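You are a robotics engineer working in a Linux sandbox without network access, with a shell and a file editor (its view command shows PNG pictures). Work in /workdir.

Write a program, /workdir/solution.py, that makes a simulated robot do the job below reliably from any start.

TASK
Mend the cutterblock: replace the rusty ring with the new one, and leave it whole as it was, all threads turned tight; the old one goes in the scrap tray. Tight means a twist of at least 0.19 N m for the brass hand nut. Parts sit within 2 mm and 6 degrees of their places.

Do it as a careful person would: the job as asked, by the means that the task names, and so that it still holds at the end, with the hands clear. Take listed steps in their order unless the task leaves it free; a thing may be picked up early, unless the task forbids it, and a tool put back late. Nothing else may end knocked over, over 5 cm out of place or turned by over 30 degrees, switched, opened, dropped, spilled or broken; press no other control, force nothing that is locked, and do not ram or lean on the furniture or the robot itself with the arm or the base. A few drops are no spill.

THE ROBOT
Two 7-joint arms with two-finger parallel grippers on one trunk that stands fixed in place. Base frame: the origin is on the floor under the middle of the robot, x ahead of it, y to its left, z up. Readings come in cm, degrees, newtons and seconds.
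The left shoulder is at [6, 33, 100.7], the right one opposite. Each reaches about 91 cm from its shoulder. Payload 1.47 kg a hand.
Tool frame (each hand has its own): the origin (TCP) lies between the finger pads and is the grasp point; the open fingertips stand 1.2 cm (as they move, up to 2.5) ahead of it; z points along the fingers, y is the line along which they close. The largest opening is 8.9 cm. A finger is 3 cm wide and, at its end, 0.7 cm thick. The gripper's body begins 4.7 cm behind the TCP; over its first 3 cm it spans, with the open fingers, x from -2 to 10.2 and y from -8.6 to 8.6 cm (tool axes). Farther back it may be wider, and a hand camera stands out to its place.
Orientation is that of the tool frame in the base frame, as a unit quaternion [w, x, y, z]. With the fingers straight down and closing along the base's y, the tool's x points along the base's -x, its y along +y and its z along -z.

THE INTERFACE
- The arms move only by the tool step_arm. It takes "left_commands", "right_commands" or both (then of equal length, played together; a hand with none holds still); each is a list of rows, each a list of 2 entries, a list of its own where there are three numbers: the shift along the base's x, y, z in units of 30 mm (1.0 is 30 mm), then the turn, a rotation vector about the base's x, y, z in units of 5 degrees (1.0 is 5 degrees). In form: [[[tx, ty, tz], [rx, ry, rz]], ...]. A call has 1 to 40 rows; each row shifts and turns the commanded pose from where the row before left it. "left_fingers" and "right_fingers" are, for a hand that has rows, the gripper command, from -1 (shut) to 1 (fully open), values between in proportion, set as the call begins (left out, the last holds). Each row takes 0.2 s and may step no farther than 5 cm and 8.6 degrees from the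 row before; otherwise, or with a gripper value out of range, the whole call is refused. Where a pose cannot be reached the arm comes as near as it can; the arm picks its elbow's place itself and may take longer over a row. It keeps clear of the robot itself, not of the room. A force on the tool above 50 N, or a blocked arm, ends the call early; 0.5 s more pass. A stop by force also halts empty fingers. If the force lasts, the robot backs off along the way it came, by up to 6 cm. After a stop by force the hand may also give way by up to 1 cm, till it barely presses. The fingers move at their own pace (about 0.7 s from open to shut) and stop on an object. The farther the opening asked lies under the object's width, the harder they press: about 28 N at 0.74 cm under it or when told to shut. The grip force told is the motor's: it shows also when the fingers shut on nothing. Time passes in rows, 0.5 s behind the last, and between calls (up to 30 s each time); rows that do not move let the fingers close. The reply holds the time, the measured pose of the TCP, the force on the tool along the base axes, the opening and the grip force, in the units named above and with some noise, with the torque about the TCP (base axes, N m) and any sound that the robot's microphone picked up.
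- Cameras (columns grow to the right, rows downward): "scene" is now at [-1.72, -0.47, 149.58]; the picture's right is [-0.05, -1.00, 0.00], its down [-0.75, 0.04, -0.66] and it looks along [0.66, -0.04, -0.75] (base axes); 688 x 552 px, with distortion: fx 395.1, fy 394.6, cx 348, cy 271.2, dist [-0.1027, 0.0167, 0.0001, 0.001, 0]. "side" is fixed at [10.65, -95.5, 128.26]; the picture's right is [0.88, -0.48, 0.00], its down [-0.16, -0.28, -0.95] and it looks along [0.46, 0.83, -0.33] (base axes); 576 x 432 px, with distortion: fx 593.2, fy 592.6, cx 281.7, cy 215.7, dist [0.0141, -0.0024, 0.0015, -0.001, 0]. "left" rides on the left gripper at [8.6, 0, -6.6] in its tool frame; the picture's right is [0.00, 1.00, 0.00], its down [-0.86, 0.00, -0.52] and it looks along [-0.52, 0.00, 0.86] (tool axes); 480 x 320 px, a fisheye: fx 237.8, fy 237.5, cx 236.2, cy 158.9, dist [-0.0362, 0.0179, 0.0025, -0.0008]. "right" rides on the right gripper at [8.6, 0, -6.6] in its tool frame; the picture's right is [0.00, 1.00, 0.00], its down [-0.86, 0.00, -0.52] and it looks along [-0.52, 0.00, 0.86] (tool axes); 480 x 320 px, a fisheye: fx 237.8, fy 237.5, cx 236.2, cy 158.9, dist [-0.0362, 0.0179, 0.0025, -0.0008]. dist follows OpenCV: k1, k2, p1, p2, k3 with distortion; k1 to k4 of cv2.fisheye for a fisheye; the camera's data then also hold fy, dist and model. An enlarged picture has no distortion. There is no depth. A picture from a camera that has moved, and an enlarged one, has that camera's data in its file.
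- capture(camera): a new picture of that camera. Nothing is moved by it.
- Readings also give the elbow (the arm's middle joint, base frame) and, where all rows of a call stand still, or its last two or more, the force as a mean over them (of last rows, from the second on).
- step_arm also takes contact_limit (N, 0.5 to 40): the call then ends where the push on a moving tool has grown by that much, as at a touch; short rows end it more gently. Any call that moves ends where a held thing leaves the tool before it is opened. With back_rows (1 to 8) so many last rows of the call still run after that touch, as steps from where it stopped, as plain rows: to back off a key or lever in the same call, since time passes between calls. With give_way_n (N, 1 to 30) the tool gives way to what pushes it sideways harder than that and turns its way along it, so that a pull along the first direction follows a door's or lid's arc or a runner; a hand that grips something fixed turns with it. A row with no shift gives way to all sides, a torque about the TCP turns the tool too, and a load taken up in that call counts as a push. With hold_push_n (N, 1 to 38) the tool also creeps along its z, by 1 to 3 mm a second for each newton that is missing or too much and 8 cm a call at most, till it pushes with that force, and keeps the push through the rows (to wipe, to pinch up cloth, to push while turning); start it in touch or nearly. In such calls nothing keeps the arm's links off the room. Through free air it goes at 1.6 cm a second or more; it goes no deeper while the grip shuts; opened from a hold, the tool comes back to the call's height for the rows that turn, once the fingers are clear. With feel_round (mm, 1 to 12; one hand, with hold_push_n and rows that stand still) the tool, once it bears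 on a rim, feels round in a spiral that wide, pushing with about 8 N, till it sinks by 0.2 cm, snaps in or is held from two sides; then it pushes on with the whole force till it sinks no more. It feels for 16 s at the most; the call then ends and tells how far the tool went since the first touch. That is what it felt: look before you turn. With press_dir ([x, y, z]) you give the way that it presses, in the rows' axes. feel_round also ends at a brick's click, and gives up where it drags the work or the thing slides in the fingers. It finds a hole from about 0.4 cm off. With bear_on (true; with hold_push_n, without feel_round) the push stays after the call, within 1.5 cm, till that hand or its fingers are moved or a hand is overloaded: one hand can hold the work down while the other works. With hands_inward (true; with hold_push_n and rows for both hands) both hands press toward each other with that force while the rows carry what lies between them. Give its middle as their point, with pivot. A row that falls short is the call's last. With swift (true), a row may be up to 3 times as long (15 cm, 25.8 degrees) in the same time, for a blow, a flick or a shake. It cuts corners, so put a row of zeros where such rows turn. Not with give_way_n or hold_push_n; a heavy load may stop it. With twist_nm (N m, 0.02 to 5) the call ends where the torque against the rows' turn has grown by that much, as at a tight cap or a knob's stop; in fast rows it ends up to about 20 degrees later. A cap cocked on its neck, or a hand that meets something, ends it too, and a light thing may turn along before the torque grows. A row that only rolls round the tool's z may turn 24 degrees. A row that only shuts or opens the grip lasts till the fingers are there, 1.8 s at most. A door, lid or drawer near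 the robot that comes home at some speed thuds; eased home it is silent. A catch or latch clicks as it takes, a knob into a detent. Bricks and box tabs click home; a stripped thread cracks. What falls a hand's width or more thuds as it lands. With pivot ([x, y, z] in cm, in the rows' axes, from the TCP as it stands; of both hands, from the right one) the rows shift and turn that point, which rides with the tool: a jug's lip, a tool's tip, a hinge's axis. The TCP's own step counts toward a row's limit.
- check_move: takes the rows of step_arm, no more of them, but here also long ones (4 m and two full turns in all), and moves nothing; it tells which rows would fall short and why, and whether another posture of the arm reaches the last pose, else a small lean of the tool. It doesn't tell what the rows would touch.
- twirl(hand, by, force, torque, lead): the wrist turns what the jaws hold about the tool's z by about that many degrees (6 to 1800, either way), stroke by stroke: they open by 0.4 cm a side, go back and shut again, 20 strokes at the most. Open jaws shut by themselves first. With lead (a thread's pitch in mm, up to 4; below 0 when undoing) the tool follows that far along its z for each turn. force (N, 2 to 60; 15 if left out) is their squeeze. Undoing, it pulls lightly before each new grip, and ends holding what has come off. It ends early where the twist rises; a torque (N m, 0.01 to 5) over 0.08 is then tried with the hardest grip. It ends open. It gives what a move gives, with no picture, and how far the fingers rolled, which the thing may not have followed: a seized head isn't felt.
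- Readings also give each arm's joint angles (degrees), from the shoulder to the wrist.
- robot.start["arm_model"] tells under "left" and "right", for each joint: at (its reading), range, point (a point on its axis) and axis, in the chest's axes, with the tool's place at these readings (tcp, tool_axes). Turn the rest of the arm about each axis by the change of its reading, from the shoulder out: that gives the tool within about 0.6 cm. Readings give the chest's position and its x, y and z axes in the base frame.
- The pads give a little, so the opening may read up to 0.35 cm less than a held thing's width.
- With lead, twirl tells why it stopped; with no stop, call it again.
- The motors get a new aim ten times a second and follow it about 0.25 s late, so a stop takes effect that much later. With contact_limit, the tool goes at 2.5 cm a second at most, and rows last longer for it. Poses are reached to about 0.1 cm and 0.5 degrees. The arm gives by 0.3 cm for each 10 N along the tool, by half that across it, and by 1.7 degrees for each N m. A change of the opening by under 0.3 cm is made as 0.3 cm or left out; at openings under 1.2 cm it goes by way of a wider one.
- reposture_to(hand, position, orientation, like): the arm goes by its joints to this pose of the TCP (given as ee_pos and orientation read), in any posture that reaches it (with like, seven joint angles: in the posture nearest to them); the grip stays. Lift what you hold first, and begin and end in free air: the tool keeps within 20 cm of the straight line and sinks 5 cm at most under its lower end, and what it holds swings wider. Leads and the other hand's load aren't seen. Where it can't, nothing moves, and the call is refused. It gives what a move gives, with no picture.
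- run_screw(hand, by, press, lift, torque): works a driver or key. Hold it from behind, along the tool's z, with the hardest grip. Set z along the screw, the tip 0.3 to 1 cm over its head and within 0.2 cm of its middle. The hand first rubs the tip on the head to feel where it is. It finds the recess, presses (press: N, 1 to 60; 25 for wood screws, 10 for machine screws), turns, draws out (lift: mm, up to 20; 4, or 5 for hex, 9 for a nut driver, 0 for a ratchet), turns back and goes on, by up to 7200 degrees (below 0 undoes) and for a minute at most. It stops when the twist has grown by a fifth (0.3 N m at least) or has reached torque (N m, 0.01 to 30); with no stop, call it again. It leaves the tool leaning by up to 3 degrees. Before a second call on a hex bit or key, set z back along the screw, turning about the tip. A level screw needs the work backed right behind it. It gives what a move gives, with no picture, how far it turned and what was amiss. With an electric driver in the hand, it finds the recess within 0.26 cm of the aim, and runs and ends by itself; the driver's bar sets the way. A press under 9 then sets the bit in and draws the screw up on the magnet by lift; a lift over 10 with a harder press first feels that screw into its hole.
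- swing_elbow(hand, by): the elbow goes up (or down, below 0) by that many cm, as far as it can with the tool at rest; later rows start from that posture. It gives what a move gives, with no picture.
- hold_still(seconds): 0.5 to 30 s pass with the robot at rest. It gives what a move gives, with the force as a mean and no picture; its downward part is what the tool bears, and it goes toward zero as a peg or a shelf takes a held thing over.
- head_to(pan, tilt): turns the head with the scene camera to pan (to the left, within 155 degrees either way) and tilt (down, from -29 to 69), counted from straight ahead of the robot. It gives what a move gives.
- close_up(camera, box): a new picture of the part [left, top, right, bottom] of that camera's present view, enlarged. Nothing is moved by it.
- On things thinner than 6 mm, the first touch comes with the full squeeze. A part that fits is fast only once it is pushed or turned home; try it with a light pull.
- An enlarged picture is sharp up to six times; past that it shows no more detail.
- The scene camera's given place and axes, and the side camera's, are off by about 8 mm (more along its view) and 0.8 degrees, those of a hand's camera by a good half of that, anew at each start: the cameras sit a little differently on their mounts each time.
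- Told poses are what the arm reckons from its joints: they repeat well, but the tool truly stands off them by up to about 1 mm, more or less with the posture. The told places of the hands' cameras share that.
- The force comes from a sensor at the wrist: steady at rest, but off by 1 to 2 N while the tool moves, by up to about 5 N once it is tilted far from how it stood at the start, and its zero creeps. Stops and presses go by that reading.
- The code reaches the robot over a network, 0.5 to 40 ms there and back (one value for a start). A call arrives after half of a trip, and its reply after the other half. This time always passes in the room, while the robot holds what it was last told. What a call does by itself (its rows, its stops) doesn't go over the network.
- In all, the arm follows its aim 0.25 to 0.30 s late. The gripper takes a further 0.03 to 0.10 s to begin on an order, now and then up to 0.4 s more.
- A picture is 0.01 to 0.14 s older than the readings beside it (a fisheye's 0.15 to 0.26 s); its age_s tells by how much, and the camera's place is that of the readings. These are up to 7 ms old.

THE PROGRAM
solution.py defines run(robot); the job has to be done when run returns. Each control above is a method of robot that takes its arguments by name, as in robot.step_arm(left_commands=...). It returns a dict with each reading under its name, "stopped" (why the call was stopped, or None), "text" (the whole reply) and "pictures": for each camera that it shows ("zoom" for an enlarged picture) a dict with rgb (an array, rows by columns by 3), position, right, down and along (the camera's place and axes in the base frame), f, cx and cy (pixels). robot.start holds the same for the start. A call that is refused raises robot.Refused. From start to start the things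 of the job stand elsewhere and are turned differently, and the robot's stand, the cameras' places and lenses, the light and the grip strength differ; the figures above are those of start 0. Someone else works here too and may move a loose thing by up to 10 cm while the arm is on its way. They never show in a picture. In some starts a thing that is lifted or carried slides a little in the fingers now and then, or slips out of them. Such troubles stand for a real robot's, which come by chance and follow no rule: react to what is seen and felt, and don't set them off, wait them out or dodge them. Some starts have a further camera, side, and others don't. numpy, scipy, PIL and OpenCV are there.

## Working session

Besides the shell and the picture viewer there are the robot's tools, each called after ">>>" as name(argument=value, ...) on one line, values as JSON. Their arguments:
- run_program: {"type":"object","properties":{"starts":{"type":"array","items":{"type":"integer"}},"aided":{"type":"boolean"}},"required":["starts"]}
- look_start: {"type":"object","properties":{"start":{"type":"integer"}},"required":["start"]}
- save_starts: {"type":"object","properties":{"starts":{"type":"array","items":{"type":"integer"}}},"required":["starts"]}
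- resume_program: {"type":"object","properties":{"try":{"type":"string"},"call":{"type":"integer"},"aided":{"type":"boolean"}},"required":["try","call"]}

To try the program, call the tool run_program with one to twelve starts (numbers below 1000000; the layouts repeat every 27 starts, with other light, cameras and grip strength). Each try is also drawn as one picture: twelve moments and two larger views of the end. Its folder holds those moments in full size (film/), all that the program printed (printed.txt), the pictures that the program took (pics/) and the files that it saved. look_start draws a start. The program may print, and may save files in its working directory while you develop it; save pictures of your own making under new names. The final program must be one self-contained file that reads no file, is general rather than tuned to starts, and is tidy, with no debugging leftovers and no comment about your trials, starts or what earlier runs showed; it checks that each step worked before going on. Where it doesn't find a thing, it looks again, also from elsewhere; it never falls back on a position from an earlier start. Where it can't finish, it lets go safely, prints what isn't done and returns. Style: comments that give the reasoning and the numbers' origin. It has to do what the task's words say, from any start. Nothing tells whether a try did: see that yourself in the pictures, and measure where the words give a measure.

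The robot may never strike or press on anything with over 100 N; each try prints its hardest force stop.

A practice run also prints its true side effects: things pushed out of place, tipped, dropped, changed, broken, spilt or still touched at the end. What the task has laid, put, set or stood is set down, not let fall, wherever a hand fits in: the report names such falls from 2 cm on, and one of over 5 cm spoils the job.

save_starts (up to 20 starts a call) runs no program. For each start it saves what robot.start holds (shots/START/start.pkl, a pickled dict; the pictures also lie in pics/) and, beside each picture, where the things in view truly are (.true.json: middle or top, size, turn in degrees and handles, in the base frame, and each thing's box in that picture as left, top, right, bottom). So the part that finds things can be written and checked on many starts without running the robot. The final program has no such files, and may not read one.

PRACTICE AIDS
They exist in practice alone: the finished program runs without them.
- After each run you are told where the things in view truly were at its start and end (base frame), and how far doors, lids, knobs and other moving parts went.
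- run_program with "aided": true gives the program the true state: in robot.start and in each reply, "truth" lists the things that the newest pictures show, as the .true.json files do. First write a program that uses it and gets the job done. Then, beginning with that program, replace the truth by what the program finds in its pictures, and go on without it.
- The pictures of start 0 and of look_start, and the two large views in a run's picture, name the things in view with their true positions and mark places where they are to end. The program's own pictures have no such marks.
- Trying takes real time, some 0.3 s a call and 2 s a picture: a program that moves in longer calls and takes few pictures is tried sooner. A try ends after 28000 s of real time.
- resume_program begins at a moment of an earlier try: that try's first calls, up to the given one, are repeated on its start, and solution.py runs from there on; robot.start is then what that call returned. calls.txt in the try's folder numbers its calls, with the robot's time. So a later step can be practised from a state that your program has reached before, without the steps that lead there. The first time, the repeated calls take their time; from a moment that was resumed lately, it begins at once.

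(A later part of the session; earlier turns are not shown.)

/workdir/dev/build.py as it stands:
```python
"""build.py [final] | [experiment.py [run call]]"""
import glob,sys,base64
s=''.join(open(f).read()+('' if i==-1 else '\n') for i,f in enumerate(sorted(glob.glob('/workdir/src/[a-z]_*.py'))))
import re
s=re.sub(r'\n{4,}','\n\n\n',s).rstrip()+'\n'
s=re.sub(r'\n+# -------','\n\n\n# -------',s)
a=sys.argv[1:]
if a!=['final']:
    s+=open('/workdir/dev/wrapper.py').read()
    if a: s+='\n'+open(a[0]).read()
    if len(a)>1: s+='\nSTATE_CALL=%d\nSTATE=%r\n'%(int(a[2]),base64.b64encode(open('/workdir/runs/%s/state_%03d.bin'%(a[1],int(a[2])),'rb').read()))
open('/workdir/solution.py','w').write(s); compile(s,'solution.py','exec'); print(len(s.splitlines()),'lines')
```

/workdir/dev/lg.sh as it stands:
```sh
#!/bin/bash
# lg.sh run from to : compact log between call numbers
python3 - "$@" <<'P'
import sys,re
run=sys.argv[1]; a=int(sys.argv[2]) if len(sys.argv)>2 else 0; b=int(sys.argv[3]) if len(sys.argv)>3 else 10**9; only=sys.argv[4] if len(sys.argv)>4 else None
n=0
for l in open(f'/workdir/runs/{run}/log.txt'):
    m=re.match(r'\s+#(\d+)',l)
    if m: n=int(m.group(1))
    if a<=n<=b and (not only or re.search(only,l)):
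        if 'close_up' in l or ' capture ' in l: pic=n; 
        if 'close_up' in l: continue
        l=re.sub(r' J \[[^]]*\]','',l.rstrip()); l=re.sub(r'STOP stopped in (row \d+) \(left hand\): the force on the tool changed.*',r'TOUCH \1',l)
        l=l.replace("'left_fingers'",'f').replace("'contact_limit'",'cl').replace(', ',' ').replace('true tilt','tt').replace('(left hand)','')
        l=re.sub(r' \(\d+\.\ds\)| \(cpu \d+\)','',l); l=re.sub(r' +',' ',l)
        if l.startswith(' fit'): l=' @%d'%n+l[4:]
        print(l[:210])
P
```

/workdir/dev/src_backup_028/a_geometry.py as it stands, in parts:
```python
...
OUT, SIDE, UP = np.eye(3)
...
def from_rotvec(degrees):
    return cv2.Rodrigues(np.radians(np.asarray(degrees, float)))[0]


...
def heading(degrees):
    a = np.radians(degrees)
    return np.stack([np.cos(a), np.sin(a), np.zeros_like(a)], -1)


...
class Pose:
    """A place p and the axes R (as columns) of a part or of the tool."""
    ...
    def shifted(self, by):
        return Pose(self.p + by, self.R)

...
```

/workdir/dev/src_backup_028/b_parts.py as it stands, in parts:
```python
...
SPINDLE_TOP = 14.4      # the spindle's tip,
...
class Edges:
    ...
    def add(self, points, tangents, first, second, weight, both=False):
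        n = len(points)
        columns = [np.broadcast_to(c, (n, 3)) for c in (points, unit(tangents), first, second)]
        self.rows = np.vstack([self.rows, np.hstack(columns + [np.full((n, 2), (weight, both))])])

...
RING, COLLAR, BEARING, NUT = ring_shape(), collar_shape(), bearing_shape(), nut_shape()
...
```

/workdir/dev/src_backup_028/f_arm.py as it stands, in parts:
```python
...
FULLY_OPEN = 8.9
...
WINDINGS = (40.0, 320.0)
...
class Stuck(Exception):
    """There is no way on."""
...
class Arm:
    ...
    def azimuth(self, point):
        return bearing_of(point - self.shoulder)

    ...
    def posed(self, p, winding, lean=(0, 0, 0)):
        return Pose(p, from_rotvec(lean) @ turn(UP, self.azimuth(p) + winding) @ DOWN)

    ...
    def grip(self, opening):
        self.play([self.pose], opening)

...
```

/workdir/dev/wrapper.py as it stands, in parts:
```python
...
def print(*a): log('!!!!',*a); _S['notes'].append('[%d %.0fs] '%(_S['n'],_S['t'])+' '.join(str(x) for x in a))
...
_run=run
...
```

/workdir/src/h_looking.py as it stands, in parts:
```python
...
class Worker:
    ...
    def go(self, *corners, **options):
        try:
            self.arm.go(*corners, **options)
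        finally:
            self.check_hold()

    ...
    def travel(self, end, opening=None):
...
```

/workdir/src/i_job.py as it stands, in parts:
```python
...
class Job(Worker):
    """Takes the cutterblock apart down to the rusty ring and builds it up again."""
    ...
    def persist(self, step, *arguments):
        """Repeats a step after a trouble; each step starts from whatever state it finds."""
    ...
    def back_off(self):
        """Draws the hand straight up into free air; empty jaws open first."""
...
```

>>> resume_program(try="036_start118", call=93, aided=true)

```text
start 118: the program ran to its end; ended at 188 s after 25 calls; force stops 0; side effects: none; picture: runs/037_start118/film.png
truly, at the start (base frame, cm): ring middle [69.5, 22.0, 77.1], turned -70.0 degrees; ring middle [69.5, 22.0, 78.5], turned -50.0 degrees; ring middle [69.5, 22.0, 79.9], turned -30.0 degrees; ring middle [69.5, 22.0, 81.3], turned -10.0 degrees; ring middle [82.1, 8.6, 74.9], turned -108.0 degrees; ring middle [69.5, 22.0, 84.1], turned 30.0 degrees; top collar middle [69.5, 22.0, 85.2], turned 50.0 degrees; guide bearing middle [69.5, 22.0, 86.5], turned -90.0 degrees; brass hand nut middle [69.5, 22.0, 88.1], turned -90.0 degrees; rusty ring middle [69.5, 22.0, 82.7], turned 10.0 degrees; scrap tray top [66.3, 2.9, 74.4], turned -99.0 degrees
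truly, at the end (base frame, cm): ring middle [69.5, 22.0, 77.1], turned -70.0 degrees; ring middle [69.5, 22.0, 78.5], turned -50.0 degrees; ring middle [69.5, 22.0, 79.9], turned -30.0 degrees; ring middle [69.5, 22.0, 81.3], turned -10.0 degrees; ring middle [82.1, 8.6, 74.9], turned -108.0 degrees; ring middle [69.5, 22.0, 84.1], turned 30.0 degrees; top collar middle [69.5, 22.0, 85.2], turned 50.0 degrees; guide bearing middle [69.5, 22.0, 86.5], turned -90.0 degrees; brass hand nut middle [58.5, 36.4, 74.8], turned 78.0 degrees; rusty ring middle [69.5, 22.0, 82.7], turned 10.0 degrees; scrap tray top [66.3, 2.9, 74.4], turned -99.0 degrees; setting stand middle [69.5, 22.0, 81.2], turned -90.0 degrees; scrap tray middle [66.3, 2.9, 75.2], turned -99.0 degrees; grooved post middle [58.5, -50.5, 82.3], turned -90.0 degrees; grooved post middle [58.5, -55.5, 82.3], turned 0.0 degrees; grooved post middle [58.5, -60.5, 82.3], turned 90.0 degrees
calls 57 robot 188 s real 37 s cpu 9 s
```

```bash
cd /workdir && bash dev/lg.sh 037_start118 | cut -c1-200 | head -70; grep "fit" runs/037_start118/log.txt | grep -o "([0-9.]*s)" | tr '\n' ' '
```

```text
== state 33
PARK nut
FIND nut
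 #34 151s 6 {f: 1.0} [69.6 22.11 93.09] F [0.1 -0.2 0.1] T [0.01 0.03 0.01] w 8.84
 @36 find_on_spindle nut q 0.24 [68.95 22.77 88.45] yaw -42.9 tilt 163.0 | err [-0.91 0.02 -0.01] yaw 12.1 tt 35 brass hand nut
 @38 find_on_spindle nut q 0.98 [69.97 22.87 88.99] yaw 0.6 tilt 35.5 | err [0.11 0.04 0.08] yaw -4.4 tt 35 brass hand nut
PICK nut
 #40 164s 21 {f: 0.24} [70.31 23.72 94.52] F [0.1 0.2 -0.4] T [-0.05 0.02 0.02] w 5.44
 @42 inspect nut q 0.97 [69.94 22.86 88.95] yaw 0.7 tilt 35.4 | err [0.08 0.02 0.04] yaw -4.3 tt 35 brass hand nut
 #44 167s 2 [70.34 23.64 94.46] F [0.0 0.3 0.2] T [-0.03 -0.01 0.03] w 5.44
 #45 170s 10 {cl: 6} [70.27 23.66 90.51] F [0.0 0.4 -0.2] T [-0.06 -0.01 0.04] w 5.44
 #46 171s 1 {f: -1.0} [70.29 23.65 90.52] F [0.2 0.0 0.0] T [-0.03 0.01 0.03] w 4.12
 #47 173s 6 {cl: 12} [70.3 23.68 93.05] F [-0.2 0.4 -1.8] T [-0.06 -0.01 0.03] w 4.12
SET_DOWN
 #49 177s 18 [58.48 36.25 83.04] F [0.1 -0.1 -1.2] T [0.01 0.02 0.0] w 4.12
 #51 capture left []
 @53 measure_grip nut q 0.95 [58.58 36.43 81.24] yaw 18.7 tilt 0.4 | err [0.07 0.03 0.09] yaw 0.7 tt 0 brass hand nut
 #54 184s 14 {cl: 5} [58.48 36.25 77.69] F [0.0 -0.2 -1.3] T [0.02 0.02 0.0] w 4.12
 #55 186s 17 {cl: 5} [58.49 36.26 76.94] F [-0.2 -0.1 0.5] T [0.0 -0.04 0.0] w 4.12 TOUCH row 11
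 #56 187s 1 {f: 0.24} [58.48 36.26 76.94] F [-0.2 -0.4 0.0] T [0.05 -0.01 0.0] w 5.48
 #57 188s 2 [58.49 36.28 80.42] F [0.0 -0.2 -0.1] T [0.02 0.01 0.0] w 5.48
(1.0s) (5.0s) (0.6s) (0.6s) 
```

```bash
cd /workdir && cat > dev/e_drop2.py <<'E'
SEED=1
def experiment(job):
    r=job.robot
    rng=np.random.default_rng(int(r.start['pictures']['scene']['rgb'].sum())+SEED)
    park=Job.park; done=set()
    def drop(job,part):
        off=heading(rng.uniform(0,360))*rng.uniform(0.4,3.5)
        place=job.bench.stand.p+off+UP*(SPINDLE_TOP+part.shape.below+rng.uniform(1.6,2.6))
        tool=job.arm.posed(place,np.clip(job.arm.winding,*WINDINGS)); tool=tool.shifted(place-(tool@job.grip).p)
        job.travel(tool)
        lean=heading(job.arm.azimuth(place)+rng.uniform(-180,0))*rng.uniform(0,18)
        job.go(Pose(tool.p,from_rotvec(lean)@tool.R))
        job.arm.grip(FULLY_OPEN); job.held=None; part.last_seen=job.arm.pose.p; part.fell=True
        job.arm.grip(0); job.back_off()
    def wrapped(job,part):
        park(job,part)
        if part.name in done: return
        done.add(part.name)
        for n in range(3):
            job.persist(job.fetch,part)
            try: drop(job,part)
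            except Trouble as t: print('no drop',t); job.back_off()
            n0=_S['n']
            if not job.held:
                job.persist(job.find,part)
                print('FOUND',part.name,part.pose.p-job.bench.stand.p,'tilt %.0f'%part.pose.tilt,'calls',_S['n']-n0)
        job.persist(job.fetch,part); job.persist(park,job,part)
        if part.shape is RING: raise Stuck('END')
    Job.park=wrapped
    _run(r)
E
python3 dev/build.py dev/e_drop2.py
```

```text
2051 lines
```

>>> run_program(starts=[122,123,124,125,126,127,128,129,130,131,132,133], aided=true)

```text
start 122: the program ran to its end; ended at 932 s after 487 calls; force stops 0; side effects: sh bearing on the floor; sh nut was dropped, not set down; sh bearing was dropped, not set down; picture: runs/038_start122/film.png
truly, at the start (base frame, cm): ring middle [74.5, 22.0, 77.1], turned -70.0 degrees; ring middle [74.5, 22.0, 78.5], turned -50.0 degrees; ring middle [74.5, 22.0, 79.9], turned -30.0 degrees; ring middle [74.5, 22.0, 81.3], turned -10.0 degrees; ring middle [68.6, 7.6, 74.9], turned 164.0 degrees; ring middle [74.5, 22.0, 84.1], turned 30.0 degrees; top collar middle [74.5, 22.0, 85.2], turned 50.0 degrees; guide bearing middle [74.5, 22.0, 86.5], turned -90.0 degrees; brass hand nut middle [74.5, 22.0, 88.1], turned -90.0 degrees; rusty ring middle [74.5, 22.0, 82.7], turned 10.0 degrees; scrap tray top [74.9, -6.3, 74.4], turned -73.0 degrees
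truly, at the end (base frame, cm): ring middle [74.5, 22.0, 77.1], turned -70.0 degrees; ring middle [74.5, 22.0, 78.5], turned -50.0 degrees; ring middle [74.5, 22.0, 79.9], turned -30.0 degrees; ring middle [74.5, 22.0, 81.3], turned -10.0 degrees; ring middle [68.6, 7.6, 74.9], turned 163.0 degrees; ring middle [74.5, 22.0, 84.1], turned 30.0 degrees; top collar middle [74.5, 22.0, 85.2], turned 50.0 degrees; guide bearing middle [33.9, -311.1, 2.4], turned -89.0 degrees; brass hand nut middle [66.5, 38.5, 74.8], turned -45.0 degrees; rusty ring middle [74.5, 22.0, 82.7], turned 10.0 degrees; scrap tray top [75.3, -7.7, 74.4], turned -73.0 degrees; setting stand middle [74.5, 22.0, 81.2], turned -90.0 degrees; grooved post middle [63.5, -50.5, 82.3], turned -90.0 degrees
[108 168s] no drop there is no clear way for the hand
[171 295s] FOUND nut [-8.59 28.29  1.1 ] tilt 0 calls 56
[297 515s] FOUND nut [-0.42 27.39  0.6 ] tilt 180 calls 54
[485 918s] Stopped: the bearing is nowhere to be seen on the bench
[487 932s] Not done: take the cutterblock apart; lay the rusty ring in the scrap tray; put the new ring and the other parts on; tighten the nut
calls 487 robot 932 s real 1312 s cpu 303 s

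start 123: the program ran to its end; ended at 275 s after 163 calls; force stops 0; side effects: none; picture: runs/038_start123/film.png
truly, at the start (base frame, cm): ring middle [69.5, 17.0, 77.1], turned -70.0 degrees; ring middle [69.5, 17.0, 78.5], turned -50.0 degrees; ring middle [69.5, 17.0, 79.9], turned -30.0 degrees; ring middle [69.5, 17.0, 81.3], turned -10.0 degrees; ring middle [58.8, 2.9, 74.9], turned -135.0 degrees; ring middle [69.5, 17.0, 84.1], turned 30.0 degrees; top collar middle [69.5, 17.0, 85.2], turned 50.0 degrees; guide bearing middle [69.5, 17.0, 86.5], turned -90.0 degrees; brass hand nut middle [69.5, 17.0, 88.1], turned -90.0 degrees; rusty ring middle [69.5, 17.0, 82.7], turned 10.0 degrees; scrap tray top [59.6, -14.9, 74.4], turned -107.0 degrees; scrap tray middle [59.6, -14.9, 75.2], turned -107.0 degrees
truly, at the end (base frame, cm): ring middle [69.5, 17.0, 77.1], turned -70.0 degrees; ring middle [69.5, 17.0, 78.5], turned -50.0 degrees; ring middle [69.5, 17.0, 79.9], turned -30.0 degrees; ring middle [69.5, 17.0, 81.3], turned -10.0 degrees; ring middle [58.8, 2.9, 74.9], turned -135.0 degrees; ring middle [69.5, 17.0, 84.1], turned 30.0 degrees; top collar middle [69.5, 17.0, 85.2], turned 50.0 degrees; guide bearing middle [69.5, 17.0, 86.5], turned -90.0 degrees; brass hand nut middle [94.7, 34.8, 74.8], turned -64.0 degrees; rusty ring middle [69.5, 17.0, 82.7], turned 10.0 degrees; scrap tray top [59.6, -14.9, 74.4], turned -107.0 degrees; setting stand middle [69.5, 17.0, 81.2], turned -90.0 degrees; grooved post middle [58.5, -55.5, 82.3], turned -90.0 degrees; grooved post middle [58.5, -60.5, 82.3], turned 0.0 degrees
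[153 254s] FOUND nut [25.33 17.84  0.6 ] tilt 180 calls 39
[153 254s] Trying again: no way to take hold of the nut
[154 256s] Trying again: no way to take hold of the nut
[155 258s] Trying again: no way to take hold of the nut
[156 260s] Trying again: no way to take hold of the nut
[157 262s] Trying again: no way to take hold of the nut
[158 264s] Trying again: no way to take hold of the nut
[159 266s] Trying again: no way to take hold of the nut
[160 267s] Trying again: no way to take hold of the nut
[161 270s] Stopped: the same step failed again and again
[163 275s] Not done: take the cutterblock apart; lay the rusty ring in the scrap tray; put the new ring and the other parts on; tighten the nut
calls 163 robot 275 s real 509 s cpu 59 s

start 124: the program ran to its end; ended at 386 s after 234 calls; force stops 0; side effects: none; picture: runs/038_start124/film.png
truly, at the start (base frame, cm): ring middle [69.5, 7.0, 77.1], turned -70.0 degrees; ring middle [69.5, 7.0, 78.5], turned -50.0 degrees; ring middle [69.5, 7.0, 79.9], turned -30.0 degrees; ring middle [69.5, 7.0, 81.3], turned -10.0 degrees; ring middle [75.8, -6.1, 74.9], turned 172.0 degrees; ring middle [69.5, 7.0, 84.1], turned 30.0 degrees; top collar middle [69.5, 7.0, 85.2], turned 50.0 degrees; guide bearing middle [69.5, 7.0, 86.5], turned -90.0 degrees; brass hand nut middle [69.5, 7.0, 88.1], turned -90.0 degrees; rusty ring middle [69.5, 7.0, 82.7], turned 10.0 degrees; scrap tray top [60.5, -12.7, 74.4], turned -165.0 degrees; scrap tray middle [60.5, -12.7, 75.2], turned -165.0 degrees
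truly, at the end (base frame, cm): ring middle [69.5, 7.0, 77.1], turned -70.0 degrees; ring middle [69.5, 7.0, 78.5], turned -50.0 degrees; ring middle [69.5, 7.0, 79.9], turned -30.0 degrees; ring middle [69.5, 7.0, 81.3], turned -10.0 degrees; ring middle [75.9, -6.2, 74.9], turned 172.0 degrees; ring middle [69.5, 7.0, 84.1], turned 30.0 degrees; top collar middle [69.5, 7.0, 85.2], turned 50.0 degrees; guide bearing middle [69.5, 7.0, 86.5], turned -90.0 degrees; brass hand nut middle [76.2, -1.5, 75.6], turned -44.0 degrees; rusty ring middle [69.5, 7.0, 82.7], turned 10.0 degrees; scrap tray top [60.5, -12.7, 74.4], turned -165.0 degrees
[125 190s] FOUND nut [-3.57 -3.8   2.26] tilt 179 calls 10
[186 289s] no drop there is no clear way for the hand
[224 363s] FOUND nut [ 6.67 -8.52  1.3 ] tilt 158 calls 31
[224 363s] Trying again: no way to take hold of the nut
[225 366s] Trying again: no way to take hold of the nut
[226 368s] Trying again: no way to take hold of the nut
[227 371s] Trying again: no way to take hold of the nut
[228 373s] Trying again: no way to take hold of the nut
[229 375s] Trying again: no way to take hold of the nut
[230 377s] Trying again: no way to take hold of the nut
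[231 379s] Trying again: no way to take hold of the nut
[232 381s] Stopped: the same step failed again and again
[234 386s] Not done: take the cutterblock apart; lay the rusty ring in the scrap tray; put the new ring and the other parts on; tighten the nut
calls 234 robot 386 s real 672 s cpu 81 s

start 125: the program ran to its end; ended at 661 s after 343 calls; force stops 0; side effects: sh bearing on the floor; picture: runs/038_start125/film.png
truly, at the start (base frame, cm): ring middle [74.5, 22.0, 77.1], turned -70.0 degrees; ring middle [74.5, 22.0, 78.5], turned -50.0 degrees; ring middle [74.5, 22.0, 79.9], turned -30.0 degrees; ring middle [74.5, 22.0, 81.3], turned -10.0 degrees; ring middle [61.6, 11.4, 74.9], turned 136.0 degrees; ring middle [74.5, 22.0, 84.1], turned 30.0 degrees; top collar middle [74.5, 22.0, 85.2], turned 50.0 degrees; guide bearing middle [74.5, 22.0, 86.5], turned -90.0 degrees; brass hand nut middle [74.5, 22.0, 88.1], turned -90.0 degrees; rusty ring middle [74.5, 22.0, 82.7], turned 10.0 degrees; scrap tray top [73.2, -3.0, 74.4], turned -78.0 degrees
truly, at the end (base frame, cm): ring middle [74.5, 22.0, 77.1], turned -70.0 degrees; ring middle [74.5, 22.0, 78.5], turned -50.0 degrees; ring middle [74.5, 22.0, 79.9], turned -30.0 degrees; ring middle [74.5, 22.0, 81.3], turned -10.0 degrees; ring middle [61.6, 11.4, 74.9], turned 136.0 degrees; ring middle [74.5, 22.0, 84.1], turned 30.0 degrees; top collar middle [74.5, 22.0, 85.2], turned 50.0 degrees; guide bearing middle [23.7, 21.5, 0.7], turned 160.0 degrees; brass hand nut middle [66.6, 46.4, 74.8], turned 173.0 degrees; rusty ring middle [74.5, 22.0, 82.7], turned 10.0 degrees; scrap tray top [73.2, -3.0, 74.4], turned -78.0 degrees; setting stand middle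 [74.5, 22.0, 81.2], turned -90.0 degrees; grooved post middle [63.5, -50.5, 82.3], turned -90.0 degrees
[108 168s] no drop there is no clear way for the hand
[118 182s] FOUND nut [-0.01  0.01 15.44] tilt 0 calls 3
[151 230s] FOUND nut [  8.21 -22.8    0.6 ] tilt 180 calls 10
[341 649s] Stopped: the bearing is nowhere to be seen on the bench
[343 661s] Not done: take the cutterblock apart; lay the rusty ring in the scrap tray; put the new ring and the other parts on; tighten the nut
calls 343 robot 661 s real 1050 s cpu 210 s

start 126: the program ran to its end; ended at 1391 s after 819 calls; force stops 0; side effects: sh collar was dropped, not set down; sh bearing was dropped, not set down; sh nut was dropped, not set down; sh ring5 was dropped, not set down; picture: runs/038_start126/film.png
truly, at the start (base frame, cm): ring middle [69.5, 27.0, 77.1], turned -70.0 degrees; ring middle [69.5, 27.0, 78.5], turned -50.0 degrees; ring middle [69.5, 27.0, 79.9], turned -30.0 degrees; ring middle [69.5, 27.0, 81.3], turned -10.0 degrees; ring middle [67.1, 13.4, 74.9], turned -141.0 degrees; ring middle [69.5, 27.0, 84.1], turned 30.0 degrees; top collar middle [69.5, 27.0, 85.2], turned 50.0 degrees; guide bearing middle [69.5, 27.0, 86.5], turned -90.0 degrees; brass hand nut middle [69.5, 27.0, 88.1], turned -90.0 degrees; rusty ring middle [69.5, 27.0, 82.7], turned 10.0 degrees; scrap tray top [58.4, -0.1, 74.4], turned -107.0 degrees; scrap tray middle [58.4, -0.1, 75.2], turned -107.0 degrees; setting stand middle [69.5, 27.0, 81.2], turned -90.0 degrees
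truly, at the end (base frame, cm): ring middle [69.5, 27.0, 77.1], turned -70.0 degrees; ring middle [69.5, 27.0, 78.5], turned -50.0 degrees; ring middle [69.5, 27.0, 79.9], turned -30.0 degrees; ring middle [69.5, 27.0, 81.3], turned -10.0 degrees; ring middle [67.1, 13.4, 74.9], turned -141.0 degrees; ring middle [65.0, 51.5, 74.9], turned -23.0 degrees; top collar middle [54.3, 33.9, 74.6], turned -180.0 degrees; guide bearing middle [55.9, 16.0, 74.7], turned 31.0 degrees; brass hand nut middle [58.3, 42.1, 74.8], turned 47.0 degrees; rusty ring middle [69.5, 27.0, 82.7], turned 10.0 degrees; scrap tray top [58.4, -0.1, 74.4], turned -107.0 degrees; setting stand middle [69.5, 27.0, 81.2], turned -90.0 degrees; grooved post middle [58.5, -45.5, 82.3], turned -90.0 degrees; grooved post middle [58.5, -50.5, 82.3], turned 0.0 degrees; grooved post middle [58.5, -55.5, 82.3], turned 90.0 degrees; grooved post middle [58.5, -60.5, 82.3], turned -180.0 degrees
[89 142s] Trying again: the nut slipped out of the fingers
[131 196s] no drop the nut slipped out of the fingers
[143 214s] FOUND nut [-11.53   7.83   0.6 ] tilt 180 calls 10
[220 330s] FOUND nut [ 17.63 -12.53   1.1 ] tilt 0 calls 10
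[264 420s] FOUND nut [-1.   -0.68 14.89] tilt 35 calls 5
[387 702s] FOUND bearing [-7.34 21.08  0.7 ] tilt 0 calls 70
[397 717s] no drop the bearing slipped out of the fingers
[404 724s] FOUND bearing [-5.44 15.45  0.7 ] tilt 0 calls 5
[431 778s] FOUND bearing [-9.05 -1.57  0.7 ] tilt 0 calls 12
[494 871s] FOUND collar [-1.96 12.49  0.6 ] tilt 0 calls 10
[519 909s] FOUND collar [ 7.98 -0.06  1.41] tilt 155 calls 10
[656 1133s] FOUND collar [ 2.58 16.95  0.6 ] tilt 0 calls 23
[724 1236s] FOUND ring [-14.68   1.38   0.7 ] tilt 0 calls 12
[734 1254s] no drop the ring slipped out of the fingers
[746 1273s] FOUND ring [-11.34   1.29   0.7 ] tilt 0 calls 10
[771 1313s] FOUND ring [ 0.44 -9.9   1.61] tilt 159 calls 10
[816 1386s] Stopped: END
[819 1391s] Not done: take the cutterblock apart; lay the rusty ring in the scrap tray; put the new ring and the other parts on; tighten the nut
calls 819 robot 1391 s real 1713 s cpu 344 s

start 127: the program ran to its end; ended at 238 s after 144 calls; force stops 0; side effects: none; picture: runs/038_start127/film.png
truly, at the start (base frame, cm): ring middle [69.5, 7.0, 77.1], turned -70.0 degrees; ring middle [69.5, 7.0, 78.5], turned -50.0 degrees; ring middle [69.5, 7.0, 79.9], turned -30.0 degrees; ring middle [69.5, 7.0, 81.3], turned -10.0 degrees; ring middle [59.9, -7.8, 74.9], turned -142.0 degrees; ring middle [69.5, 7.0, 84.1], turned 30.0 degrees; top collar middle [69.5, 7.0, 85.2], turned 50.0 degrees; guide bearing middle [69.5, 7.0, 86.5], turned -90.0 degrees; brass hand nut middle [69.5, 7.0, 88.1], turned -90.0 degrees; rusty ring middle [69.5, 7.0, 82.7], turned 10.0 degrees; scrap tray top [68.1, -24.5, 74.4], turned -112.0 degrees; scrap tray middle [68.1, -24.5, 75.2], turned -112.0 degrees
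truly, at the end (base frame, cm): ring middle [69.5, 7.0, 77.1], turned -70.0 degrees; ring middle [69.5, 7.0, 78.5], turned -50.0 degrees; ring middle [69.5, 7.0, 79.9], turned -30.0 degrees; ring middle [69.5, 7.0, 81.3], turned -10.0 degrees; ring middle [59.9, -7.8, 74.9], turned -142.0 degrees; ring middle [69.5, 7.0, 84.1], turned 30.0 degrees; top collar middle [69.5, 7.0, 85.2], turned 50.0 degrees; guide bearing middle [69.5, 7.0, 86.5], turned -90.0 degrees; brass hand nut middle [76.1, -24.4, 74.8], turned 120.0 degrees; rusty ring middle [69.5, 7.0, 82.7], turned 10.0 degrees; scrap tray top [67.9, -24.5, 74.4], turned -111.0 degrees
[134 213s] FOUND nut [  6.57 -31.45   1.1 ] tilt 0 calls 20
[134 213s] Trying again: no way to take hold of the nut
[135 216s] Trying again: no way to take hold of the nut
[136 219s] Trying again: no way to take hold of the nut
[137 222s] Trying again: no way to take hold of the nut
[138 224s] Trying again: no way to take hold of the nut
[139 226s] Trying again: no way to take hold of the nut
[140 229s] Trying again: no way to take hold of the nut
[141 231s] Trying again: no way to take hold of the nut
[142 233s] Stopped: the same step failed again and again
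[144 238s] Not done: take the cutterblock apart; lay the rusty ring in the scrap tray; put the new ring and the other parts on; tighten the nut
calls 144 robot 238 s real 399 s cpu 45 s

start 128: the program ran to its end; ended at 302 s after 190 calls; force stops 0; side effects: sh nut was dropped, not set down; picture: runs/038_start128/film.png
truly, at the start (base frame, cm): ring middle [69.5, 17.0, 77.1], turned -70.0 degrees; ring middle [69.5, 17.0, 78.5], turned -50.0 degrees; ring middle [69.5, 17.0, 79.9], turned -30.0 degrees; ring middle [69.5, 17.0, 81.3], turned -10.0 degrees; ring middle [75.9, 0.3, 74.9], turned 77.0 degrees; ring middle [69.5, 17.0, 84.1], turned 30.0 degrees; top collar middle [69.5, 17.0, 85.2], turned 50.0 degrees; guide bearing middle [69.5, 17.0, 86.5], turned -90.0 degrees; brass hand nut middle [69.5, 17.0, 88.1], turned -90.0 degrees; rusty ring middle [69.5, 17.0, 82.7], turned 10.0 degrees; scrap tray top [59.6, -10.6, 74.4], turned -77.0 degrees; scrap tray middle [59.6, -10.6, 75.2], turned -77.0 degrees
truly, at the end (base frame, cm): ring middle [69.5, 17.0, 77.1], turned -70.0 degrees; ring middle [69.5, 17.0, 78.5], turned -50.0 degrees; ring middle [69.5, 17.0, 79.9], turned -30.0 degrees; ring middle [69.5, 17.0, 81.3], turned -10.0 degrees; ring middle [75.9, 0.3, 74.9], turned 77.0 degrees; ring middle [69.5, 17.0, 84.1], turned 30.0 degrees; top collar middle [69.5, 17.0, 85.2], turned 50.0 degrees; guide bearing middle [69.5, 17.0, 86.5], turned -89.0 degrees; brass hand nut middle [77.6, 16.0, 75.7], turned 135.0 degrees; rusty ring middle [69.5, 17.0, 82.7], turned 10.0 degrees; scrap tray top [59.6, -10.6, 74.4], turned -77.0 degrees; setting stand middle [69.5, 17.0, 81.2], turned -90.0 degrees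; grooved post middle [58.5, -55.5, 82.3], turned -90.0 degrees; grooved post middle [58.5, -60.5, 82.3], turned 0.0 degrees
[126 197s] FOUND nut [-2.73 10.53  1.1 ] tilt 0 calls 12
[153 236s] FOUND nut [ -1.13 -17.63   1.1 ] tilt 0 calls 12
[180 277s] FOUND nut [ 8.02 -1.07  1.27] tilt 152 calls 12
[180 277s] Trying again: no way to take hold of the nut
[181 280s] Trying again: no way to take hold of the nut
[182 282s] Trying again: no way to take hold of the nut
[183 284s] Trying again: no way to take hold of the nut
[184 286s] Trying again: no way to take hold of the nut
[185 289s] Trying again: no way to take hold of the nut
[186 292s] Trying again: no way to take hold of the nut
[187 295s] Trying again: no way to take hold of the nut
[188 298s] Stopped: the same step failed again and again
[190 302s] Not done: take the cutterblock apart; lay the rusty ring in the scrap tray; put the new ring and the other parts on; tighten the nut
calls 190 robot 302 s real 560 s cpu 66 s

start 129: the program ran to its end; ended at 517 s after 313 calls; force stops 0; side effects: none; picture: runs/038_start129/film.png
truly, at the start (base frame, cm): ring middle [69.5, 22.0, 77.1], turned -70.0 degrees; ring middle [69.5, 22.0, 78.5], turned -50.0 degrees; ring middle [69.5, 22.0, 79.9], turned -30.0 degrees; ring middle [69.5, 22.0, 81.3], turned -10.0 degrees; ring middle [55.7, -1.5, 74.9], turned -89.0 degrees; ring middle [69.5, 22.0, 84.1], turned 30.0 degrees; top collar middle [69.5, 22.0, 85.2], turned 50.0 degrees; guide bearing middle [69.5, 22.0, 86.5], turned -90.0 degrees; brass hand nut middle [69.5, 22.0, 88.1], turned -90.0 degrees; rusty ring middle [69.5, 22.0, 82.7], turned 10.0 degrees; scrap tray top [69.2, 0.2, 74.4], turned -17.0 degrees; setting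 stand middle [69.5, 22.0, 81.2], turned -90.0 degrees
truly, at the end (base frame, cm): ring middle [69.5, 22.0, 77.1], turned -70.0 degrees; ring middle [69.5, 22.0, 78.5], turned -50.0 degrees; ring middle [69.5, 22.0, 79.9], turned -30.0 degrees; ring middle [69.5, 22.0, 81.3], turned -10.0 degrees; ring middle [55.7, -1.5, 74.9], turned -89.0 degrees; ring middle [69.5, 22.0, 84.1], turned 30.0 degrees; top collar middle [69.5, 22.0, 85.2], turned 50.0 degrees; guide bearing middle [83.2, 5.7, 74.7], turned -62.0 degrees; brass hand nut middle [61.6, 38.5, 74.8], turned 165.0 degrees; rusty ring middle [69.5, 22.0, 82.7], turned 10.0 degrees; scrap tray top [68.8, -0.8, 74.4], turned -11.0 degrees; setting stand middle [69.5, 22.0, 81.2], turned -90.0 degrees; grooved post middle [58.5, -50.5, 82.3], turned -90.0 degrees; grooved post middle [58.5, -55.5, 82.3], turned 0.0 degrees; grooved post middle [58.5, -60.5, 82.3], turned 90.0 degrees
[169 309s] FOUND nut [ -0.98 -23.69   1.5 ] tilt 0 calls 36
[189 338s] FOUND nut [-0.69  0.09 14.9 ] tilt 33 calls 5
[209 370s] FOUND nut [ 1.38  0.07 14.89] tilt 34 calls 5
[295 502s] FOUND bearing [ 13.61 -16.31   0.7 ] tilt 0 calls 12
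[296 502s] Trying again: there is no clear way for the hand
[298 505s] Trying again: there is no clear way for the hand
[300 506s] Trying again: there is no clear way for the hand
[302 507s] Trying again: there is no clear way for the hand
[304 508s] Trying again: there is no clear way for the hand
[306 509s] Trying again: there is no clear way for the hand
[308 510s] Trying again: there is no clear way for the hand
[310 511s] Trying again: there is no clear way for the hand
[311 512s] Stopped: the same step failed again and again
[313 517s] Not done: take the cutterblock apart; lay the rusty ring in the scrap tray; put the new ring and the other parts on; tighten the nut
calls 313 robot 517 s real 826 s cpu 136 s

start 130: the program ran to its end; ended at 1177 s after 691 calls; force stops 0; side effects: sh bearing was dropped, not set down; sh nut was dropped, not set down; picture: runs/038_start130/film.png
truly, at the start (base frame, cm): ring middle [69.5, 22.0, 77.1], turned -70.0 degrees; ring middle [69.5, 22.0, 78.5], turned -50.0 degrees; ring middle [69.5, 22.0, 79.9], turned -30.0 degrees; ring middle [69.5, 22.0, 81.3], turned -10.0 degrees; ring middle [69.8, 6.3, 74.9], turned 73.0 degrees; ring middle [69.5, 22.0, 84.1], turned 30.0 degrees; top collar middle [69.5, 22.0, 85.2], turned 50.0 degrees; guide bearing middle [69.5, 22.0, 86.5], turned -90.0 degrees; brass hand nut middle [69.5, 22.0, 88.1], turned -90.0 degrees; rusty ring middle [69.5, 22.0, 82.7], turned 10.0 degrees; scrap tray top [57.9, -5.4, 74.4], turned -101.0 degrees; scrap tray middle [57.9, -5.4, 75.2], turned -101.0 degrees
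truly, at the end (base frame, cm): ring middle [69.5, 22.0, 77.1], turned -70.0 degrees; ring middle [69.5, 22.0, 78.5], turned -50.0 degrees; ring middle [69.5, 22.0, 79.9], turned -30.0 degrees; ring middle [69.5, 22.0, 81.3], turned -10.0 degrees; ring middle [69.8, 6.3, 74.9], turned 73.0 degrees; ring middle [69.5, 22.0, 84.1], turned 30.0 degrees; top collar middle [75.1, 43.6, 74.6], turned 41.0 degrees; guide bearing middle [56.6, 45.0, 74.7], turned -57.0 degrees; brass hand nut middle [65.5, 38.4, 74.8], turned 169.0 degrees; rusty ring middle [69.5, 22.0, 82.7], turned 10.0 degrees; scrap tray top [58.0, -6.3, 74.4], turned -101.0 degrees; setting stand middle [69.5, 22.0, 81.2], turned -90.0 degrees; grooved post middle [58.5, -50.5, 82.3], turned -90.0 degrees; grooved post middle [58.5, -55.5, 82.3], turned 0.0 degrees; grooved post middle [58.5, -60.5, 82.3], turned 90.0 degrees
[126 197s] FOUND nut [-2.61 13.41  0.6 ] tilt 180 calls 12
[216 350s] FOUND nut [-13.41 -19.14   0.6 ] tilt 180 calls 28
[315 503s] FOUND nut [ 8.35 19.42  1.1 ] tilt 0 calls 10
[326 518s] Trying again: the nut slipped out of the fingers
[377 589s] FOUND bearing [ 5.34 12.78  0.7 ] tilt 0 calls 10
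[402 629s] FOUND bearing [12.86 -0.4   0.7 ] tilt 0 calls 10
[448 703s] FOUND bearing [-7.27 12.5   0.7 ] tilt 0 calls 10
[457 717s] Trying again: the bearing slipped out of the fingers
[527 812s] FOUND collar [14.91 -6.18  0.6 ] tilt 180 calls 10
[675 1133s] FOUND collar [ 5.66 21.56  0.6 ] tilt 180 calls 70
[679 1144s] Trying again: no way to take hold of the collar
[681 1149s] Trying again: no way to take hold of the collar
[683 1154s] Trying again: no way to take hold of the collar
[684 1157s] Trying again: no way to take hold of the collar
[685 1160s] Trying again: no way to take hold of the collar
[686 1163s] Trying again: no way to take hold of the collar
[687 1166s] Trying again: no way to take hold of the collar
[688 1169s] Trying again: no way to take hold of the collar
[689 1172s] Stopped: the same step failed again and again
[691 1177s] Not done: take the cutterblock apart; lay the rusty ring in the scrap tray; put the new ring and the other parts on; tighten the nut
calls 691 robot 1177 s real 1522 s cpu 291 s

start 131: the program ran to its end; ended at 220 s after 134 calls; force stops 0; side effects: none; picture: runs/038_start131/film.png
truly, at the start (base frame, cm): ring middle [69.5, 22.0, 77.1], turned -70.0 degrees; ring middle [69.5, 22.0, 78.5], turned -50.0 degrees; ring middle [69.5, 22.0, 79.9], turned -30.0 degrees; ring middle [69.5, 22.0, 81.3], turned -10.0 degrees; ring middle [56.0, 8.5, 74.9], turned 3.0 degrees; ring middle [69.5, 22.0, 84.1], turned 30.0 degrees; top collar middle [69.5, 22.0, 85.2], turned 50.0 degrees; guide bearing middle [69.5, 22.0, 86.5], turned -90.0 degrees; brass hand nut middle [69.5, 22.0, 88.1], turned -90.0 degrees; rusty ring middle [69.5, 22.0, 82.7], turned 10.0 degrees; scrap tray top [70.5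, 2.1, 74.4], turned -134.0 degrees
truly, at the end (base frame, cm): ring middle [69.5, 22.0, 77.1], turned -70.0 degrees; ring middle [69.5, 22.0, 78.5], turned -50.0 degrees; ring middle [69.5, 22.0, 79.9], turned -30.0 degrees; ring middle [69.5, 22.0, 81.3], turned -10.0 degrees; ring middle [56.0, 8.5, 74.9], turned 3.0 degrees; ring middle [69.5, 22.0, 84.1], turned 30.0 degrees; top collar middle [69.5, 22.0, 85.2], turned 50.0 degrees; guide bearing middle [69.5, 22.0, 86.5], turned -90.0 degrees; brass hand nut middle [77.6, 21.0, 75.7], turned 120.0 degrees; rusty ring middle [69.5, 22.0, 82.7], turned 10.0 degrees; scrap tray top [70.5, 2.1, 74.4], turned -134.0 degrees; setting stand middle [69.5, 22.0, 81.2], turned -90.0 degrees; grooved post middle [58.5, -50.5, 82.3], turned -90.0 degrees; grooved post middle [58.5, -55.5, 82.3], turned 0.0 degrees; grooved post middle [58.5, -60.5, 82.3], turned 90.0 degrees
[124 193s] FOUND nut [ 7.97 -1.08  1.44] tilt 152 calls 10
[124 193s] Trying again: no way to take hold of the nut
[125 197s] Trying again: no way to take hold of the nut
[126 200s] Trying again: no way to take hold of the nut
[127 203s] Trying again: no way to take hold of the nut
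[128 205s] Trying again: no way to take hold of the nut
[129 208s] Trying again: no way to take hold of the nut
[130 210s] Trying again: no way to take hold of the nut
[131 213s] Trying again: no way to take hold of the nut
[132 215s] Stopped: the same step failed again and again
[134 220s] Not done: take the cutterblock apart; lay the rusty ring in the scrap tray; put the new ring and the other parts on; tighten the nut
calls 134 robot 220 s real 410 s cpu 41 s

start 132: the program ran to its end; ended at 439 s after 244 calls; force stops 0; side effects: none; picture: runs/038_start132/film.png
truly, at the start (base frame, cm): ring middle [69.5, 12.0, 77.1], turned -70.0 degrees; ring middle [69.5, 12.0, 78.5], turned -50.0 degrees; ring middle [69.5, 12.0, 79.9], turned -30.0 degrees; ring middle [69.5, 12.0, 81.3], turned -10.0 degrees; ring middle [63.1, -3.1, 74.9], turned -116.0 degrees; ring middle [69.5, 12.0, 84.1], turned 30.0 degrees; top collar middle [69.5, 12.0, 85.2], turned 50.0 degrees; guide bearing middle [69.5, 12.0, 86.5], turned -90.0 degrees; brass hand nut middle [69.5, 12.0, 88.1], turned -90.0 degrees; rusty ring middle [69.5, 12.0, 82.7], turned 10.0 degrees; scrap tray top [66.4, -18.2, 74.4], turned -96.0 degrees
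truly, at the end (base frame, cm): ring middle [69.5, 12.0, 77.1], turned -70.0 degrees; ring middle [69.5, 12.0, 78.5], turned -50.0 degrees; ring middle [69.5, 12.0, 79.9], turned -30.0 degrees; ring middle [69.5, 12.0, 81.3], turned -10.0 degrees; ring middle [63.1, -3.1, 74.9], turned -116.0 degrees; ring middle [69.5, 12.0, 84.1], turned 30.0 degrees; top collar middle [69.5, 12.0, 85.2], turned 50.0 degrees; guide bearing middle [69.5, 12.0, 86.5], turned -89.0 degrees; brass hand nut middle [57.9, -54.5, 74.8], turned 19.0 degrees; rusty ring middle [69.5, 12.0, 82.7], turned 10.0 degrees; scrap tray top [66.4, -18.2, 74.4], turned -96.0 degrees; grooved post middle [58.5, -60.5, 82.3], turned -90.0 degrees; setting stand middle [69.5, 12.0, 81.2], turned -90.0 degrees
[119 178s] FOUND nut [-0.01 -1.11 14.89] tilt 35 calls 5
[242 430s] Stopped: the nut is nowhere to be seen on the bench
[244 439s] Not done: take the cutterblock apart; lay the rusty ring in the scrap tray; put the new ring and the other parts on; tighten the nut
calls 244 robot 439 s real 757 s cpu 118 s

start 133: the program ran to its end; ended at 1378 s after 780 calls; force stops 0; side effects: sh nut was dropped, not set down; sh bearing was dropped, not set down; sh ring5 was dropped, not set down; picture: runs/038_start133/film.png
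truly, at the start (base frame, cm): ring middle [74.5, 22.0, 77.1], turned -70.0 degrees; ring middle [74.5, 22.0, 78.5], turned -50.0 degrees; ring middle [74.5, 22.0, 79.9], turned -30.0 degrees; ring middle [74.5, 22.0, 81.3], turned -10.0 degrees; ring middle [70.7, 6.6, 74.9], turned 125.0 degrees; ring middle [74.5, 22.0, 84.1], turned 30.0 degrees; top collar middle [74.5, 22.0, 85.2], turned 50.0 degrees; guide bearing middle [74.5, 22.0, 86.5], turned -90.0 degrees; brass hand nut middle [74.5, 22.0, 88.1], turned -90.0 degrees; rusty ring middle [74.5, 22.0, 82.7], turned 10.0 degrees; scrap tray top [81.3, -8.2, 74.4], turned -83.0 degrees
truly, at the end (base frame, cm): ring middle [74.5, 22.0, 77.1], turned -70.0 degrees; ring middle [74.5, 22.0, 78.5], turned -50.0 degrees; ring middle [74.5, 22.0, 79.9], turned -30.0 degrees; ring middle [74.5, 22.0, 81.3], turned -10.0 degrees; ring middle [70.7, 6.6, 74.9], turned 125.0 degrees; ring middle [59.7, 28.1, 76.9], turned 173.0 degrees; top collar middle [59.0, 17.1, 74.6], turned -113.0 degrees; guide bearing middle [66.0, 48.1, 74.7], turned 150.0 degrees; brass hand nut middle [64.5, 37.7, 74.8], turned 93.0 degrees; rusty ring middle [74.5, 22.0, 82.7], turned 10.0 degrees; scrap tray top [81.3, -8.2, 74.4], turned -83.0 degrees; setting stand middle [74.5, 22.0, 81.2], turned -90.0 degrees; grooved post middle [63.5, -50.5, 82.3], turned -90.0 degrees
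[147 240s] FOUND nut [ -6.33 -19.07   1.71] tilt 31 calls 33
[156 255s] no drop there is no clear way for the hand
[157 256s] no drop there is no clear way for the hand
[212 338s] FOUND bearing [-13.07  -6.16   0.7 ] tilt 0 calls 10
[221 352s] no drop there is no clear way for the hand
[222 353s] no drop there is no clear way for the hand
[261 406s] no drop there is no clear way for the hand
[262 407s] no drop there is no clear way for the hand
[279 431s] FOUND collar [-1.71 -7.6   1.53] tilt 152 calls 10
[396 612s] Trying again: the collar slipped out of the fingers
[428 654s] Trying again: the collar doesn't stay in sight
[448 680s] Trying again: the collar slipped out of the fingers
[573 866s] FOUND ring [-12.28  10.91   0.7 ] tilt 0 calls 10
[598 908s] FOUND ring [  2.6  -11.88   0.7 ] tilt 0 calls 10
[644 978s] FOUND ring [  4.18 -10.67   1.1 ] tilt 180 calls 10
[778 1367s] Stopped: the ring is nowhere to be seen on the bench
[780 1378s] Not done: take the cutterblock apart; lay the rusty ring in the scrap tray; put the new ring and the other parts on; tighten the nut
calls 780 robot 1378 s real 1753 s cpu 450 s
```

```bash
cd /workdir && ls && wc -l src/*.py && cat dev/build.py && ls runs | tail -5
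```

```text
all_truth.txt
dev
pics
runs
shots
solution.py
src
start0
  149 src/a_geometry.py
  157 src/b_parts.py
  227 src/c_vision.py
  108 src/d_finding.py
  173 src/e_bench.py
  186 src/f_arm.py
  141 src/g_plans.py
  318 src/h_looking.py
  462 src/i_job.py
 1921 total
"""build.py [final] | [experiment.py [run call]]"""
import glob,sys,base64
s=''.join(open(f).read()+('' if i==-1 else '\n') for i,f in enumerate(sorted(glob.glob('/workdir/src/[a-z]_*.py'))))
import re
s=re.sub(r'\n{4,}','\n\n\n',s).rstrip()+'\n'
s=re.sub(r'\n+# -------','\n\n\n# -------',s)
a=sys.argv[1:]
if a!=['final']:
    s+=open('/workdir/dev/wrapper.py').read()
    if a: s+='\n'+open(a[0]).read()
    if len(a)>1: s+='\nSTATE_CALL=%d\nSTATE=%r\n'%(int(a[2]),base64.b64encode(open('/workdir/runs/%s/state_%03d.bin'%(a[1],int(a[2])),'rb').read()))
open('/workdir/solution.py','w').write(s); compile(s,'solution.py','exec'); print(len(s.splitlines()),'lines')
038_start129
038_start130
038_start131
038_start132
038_start133
```

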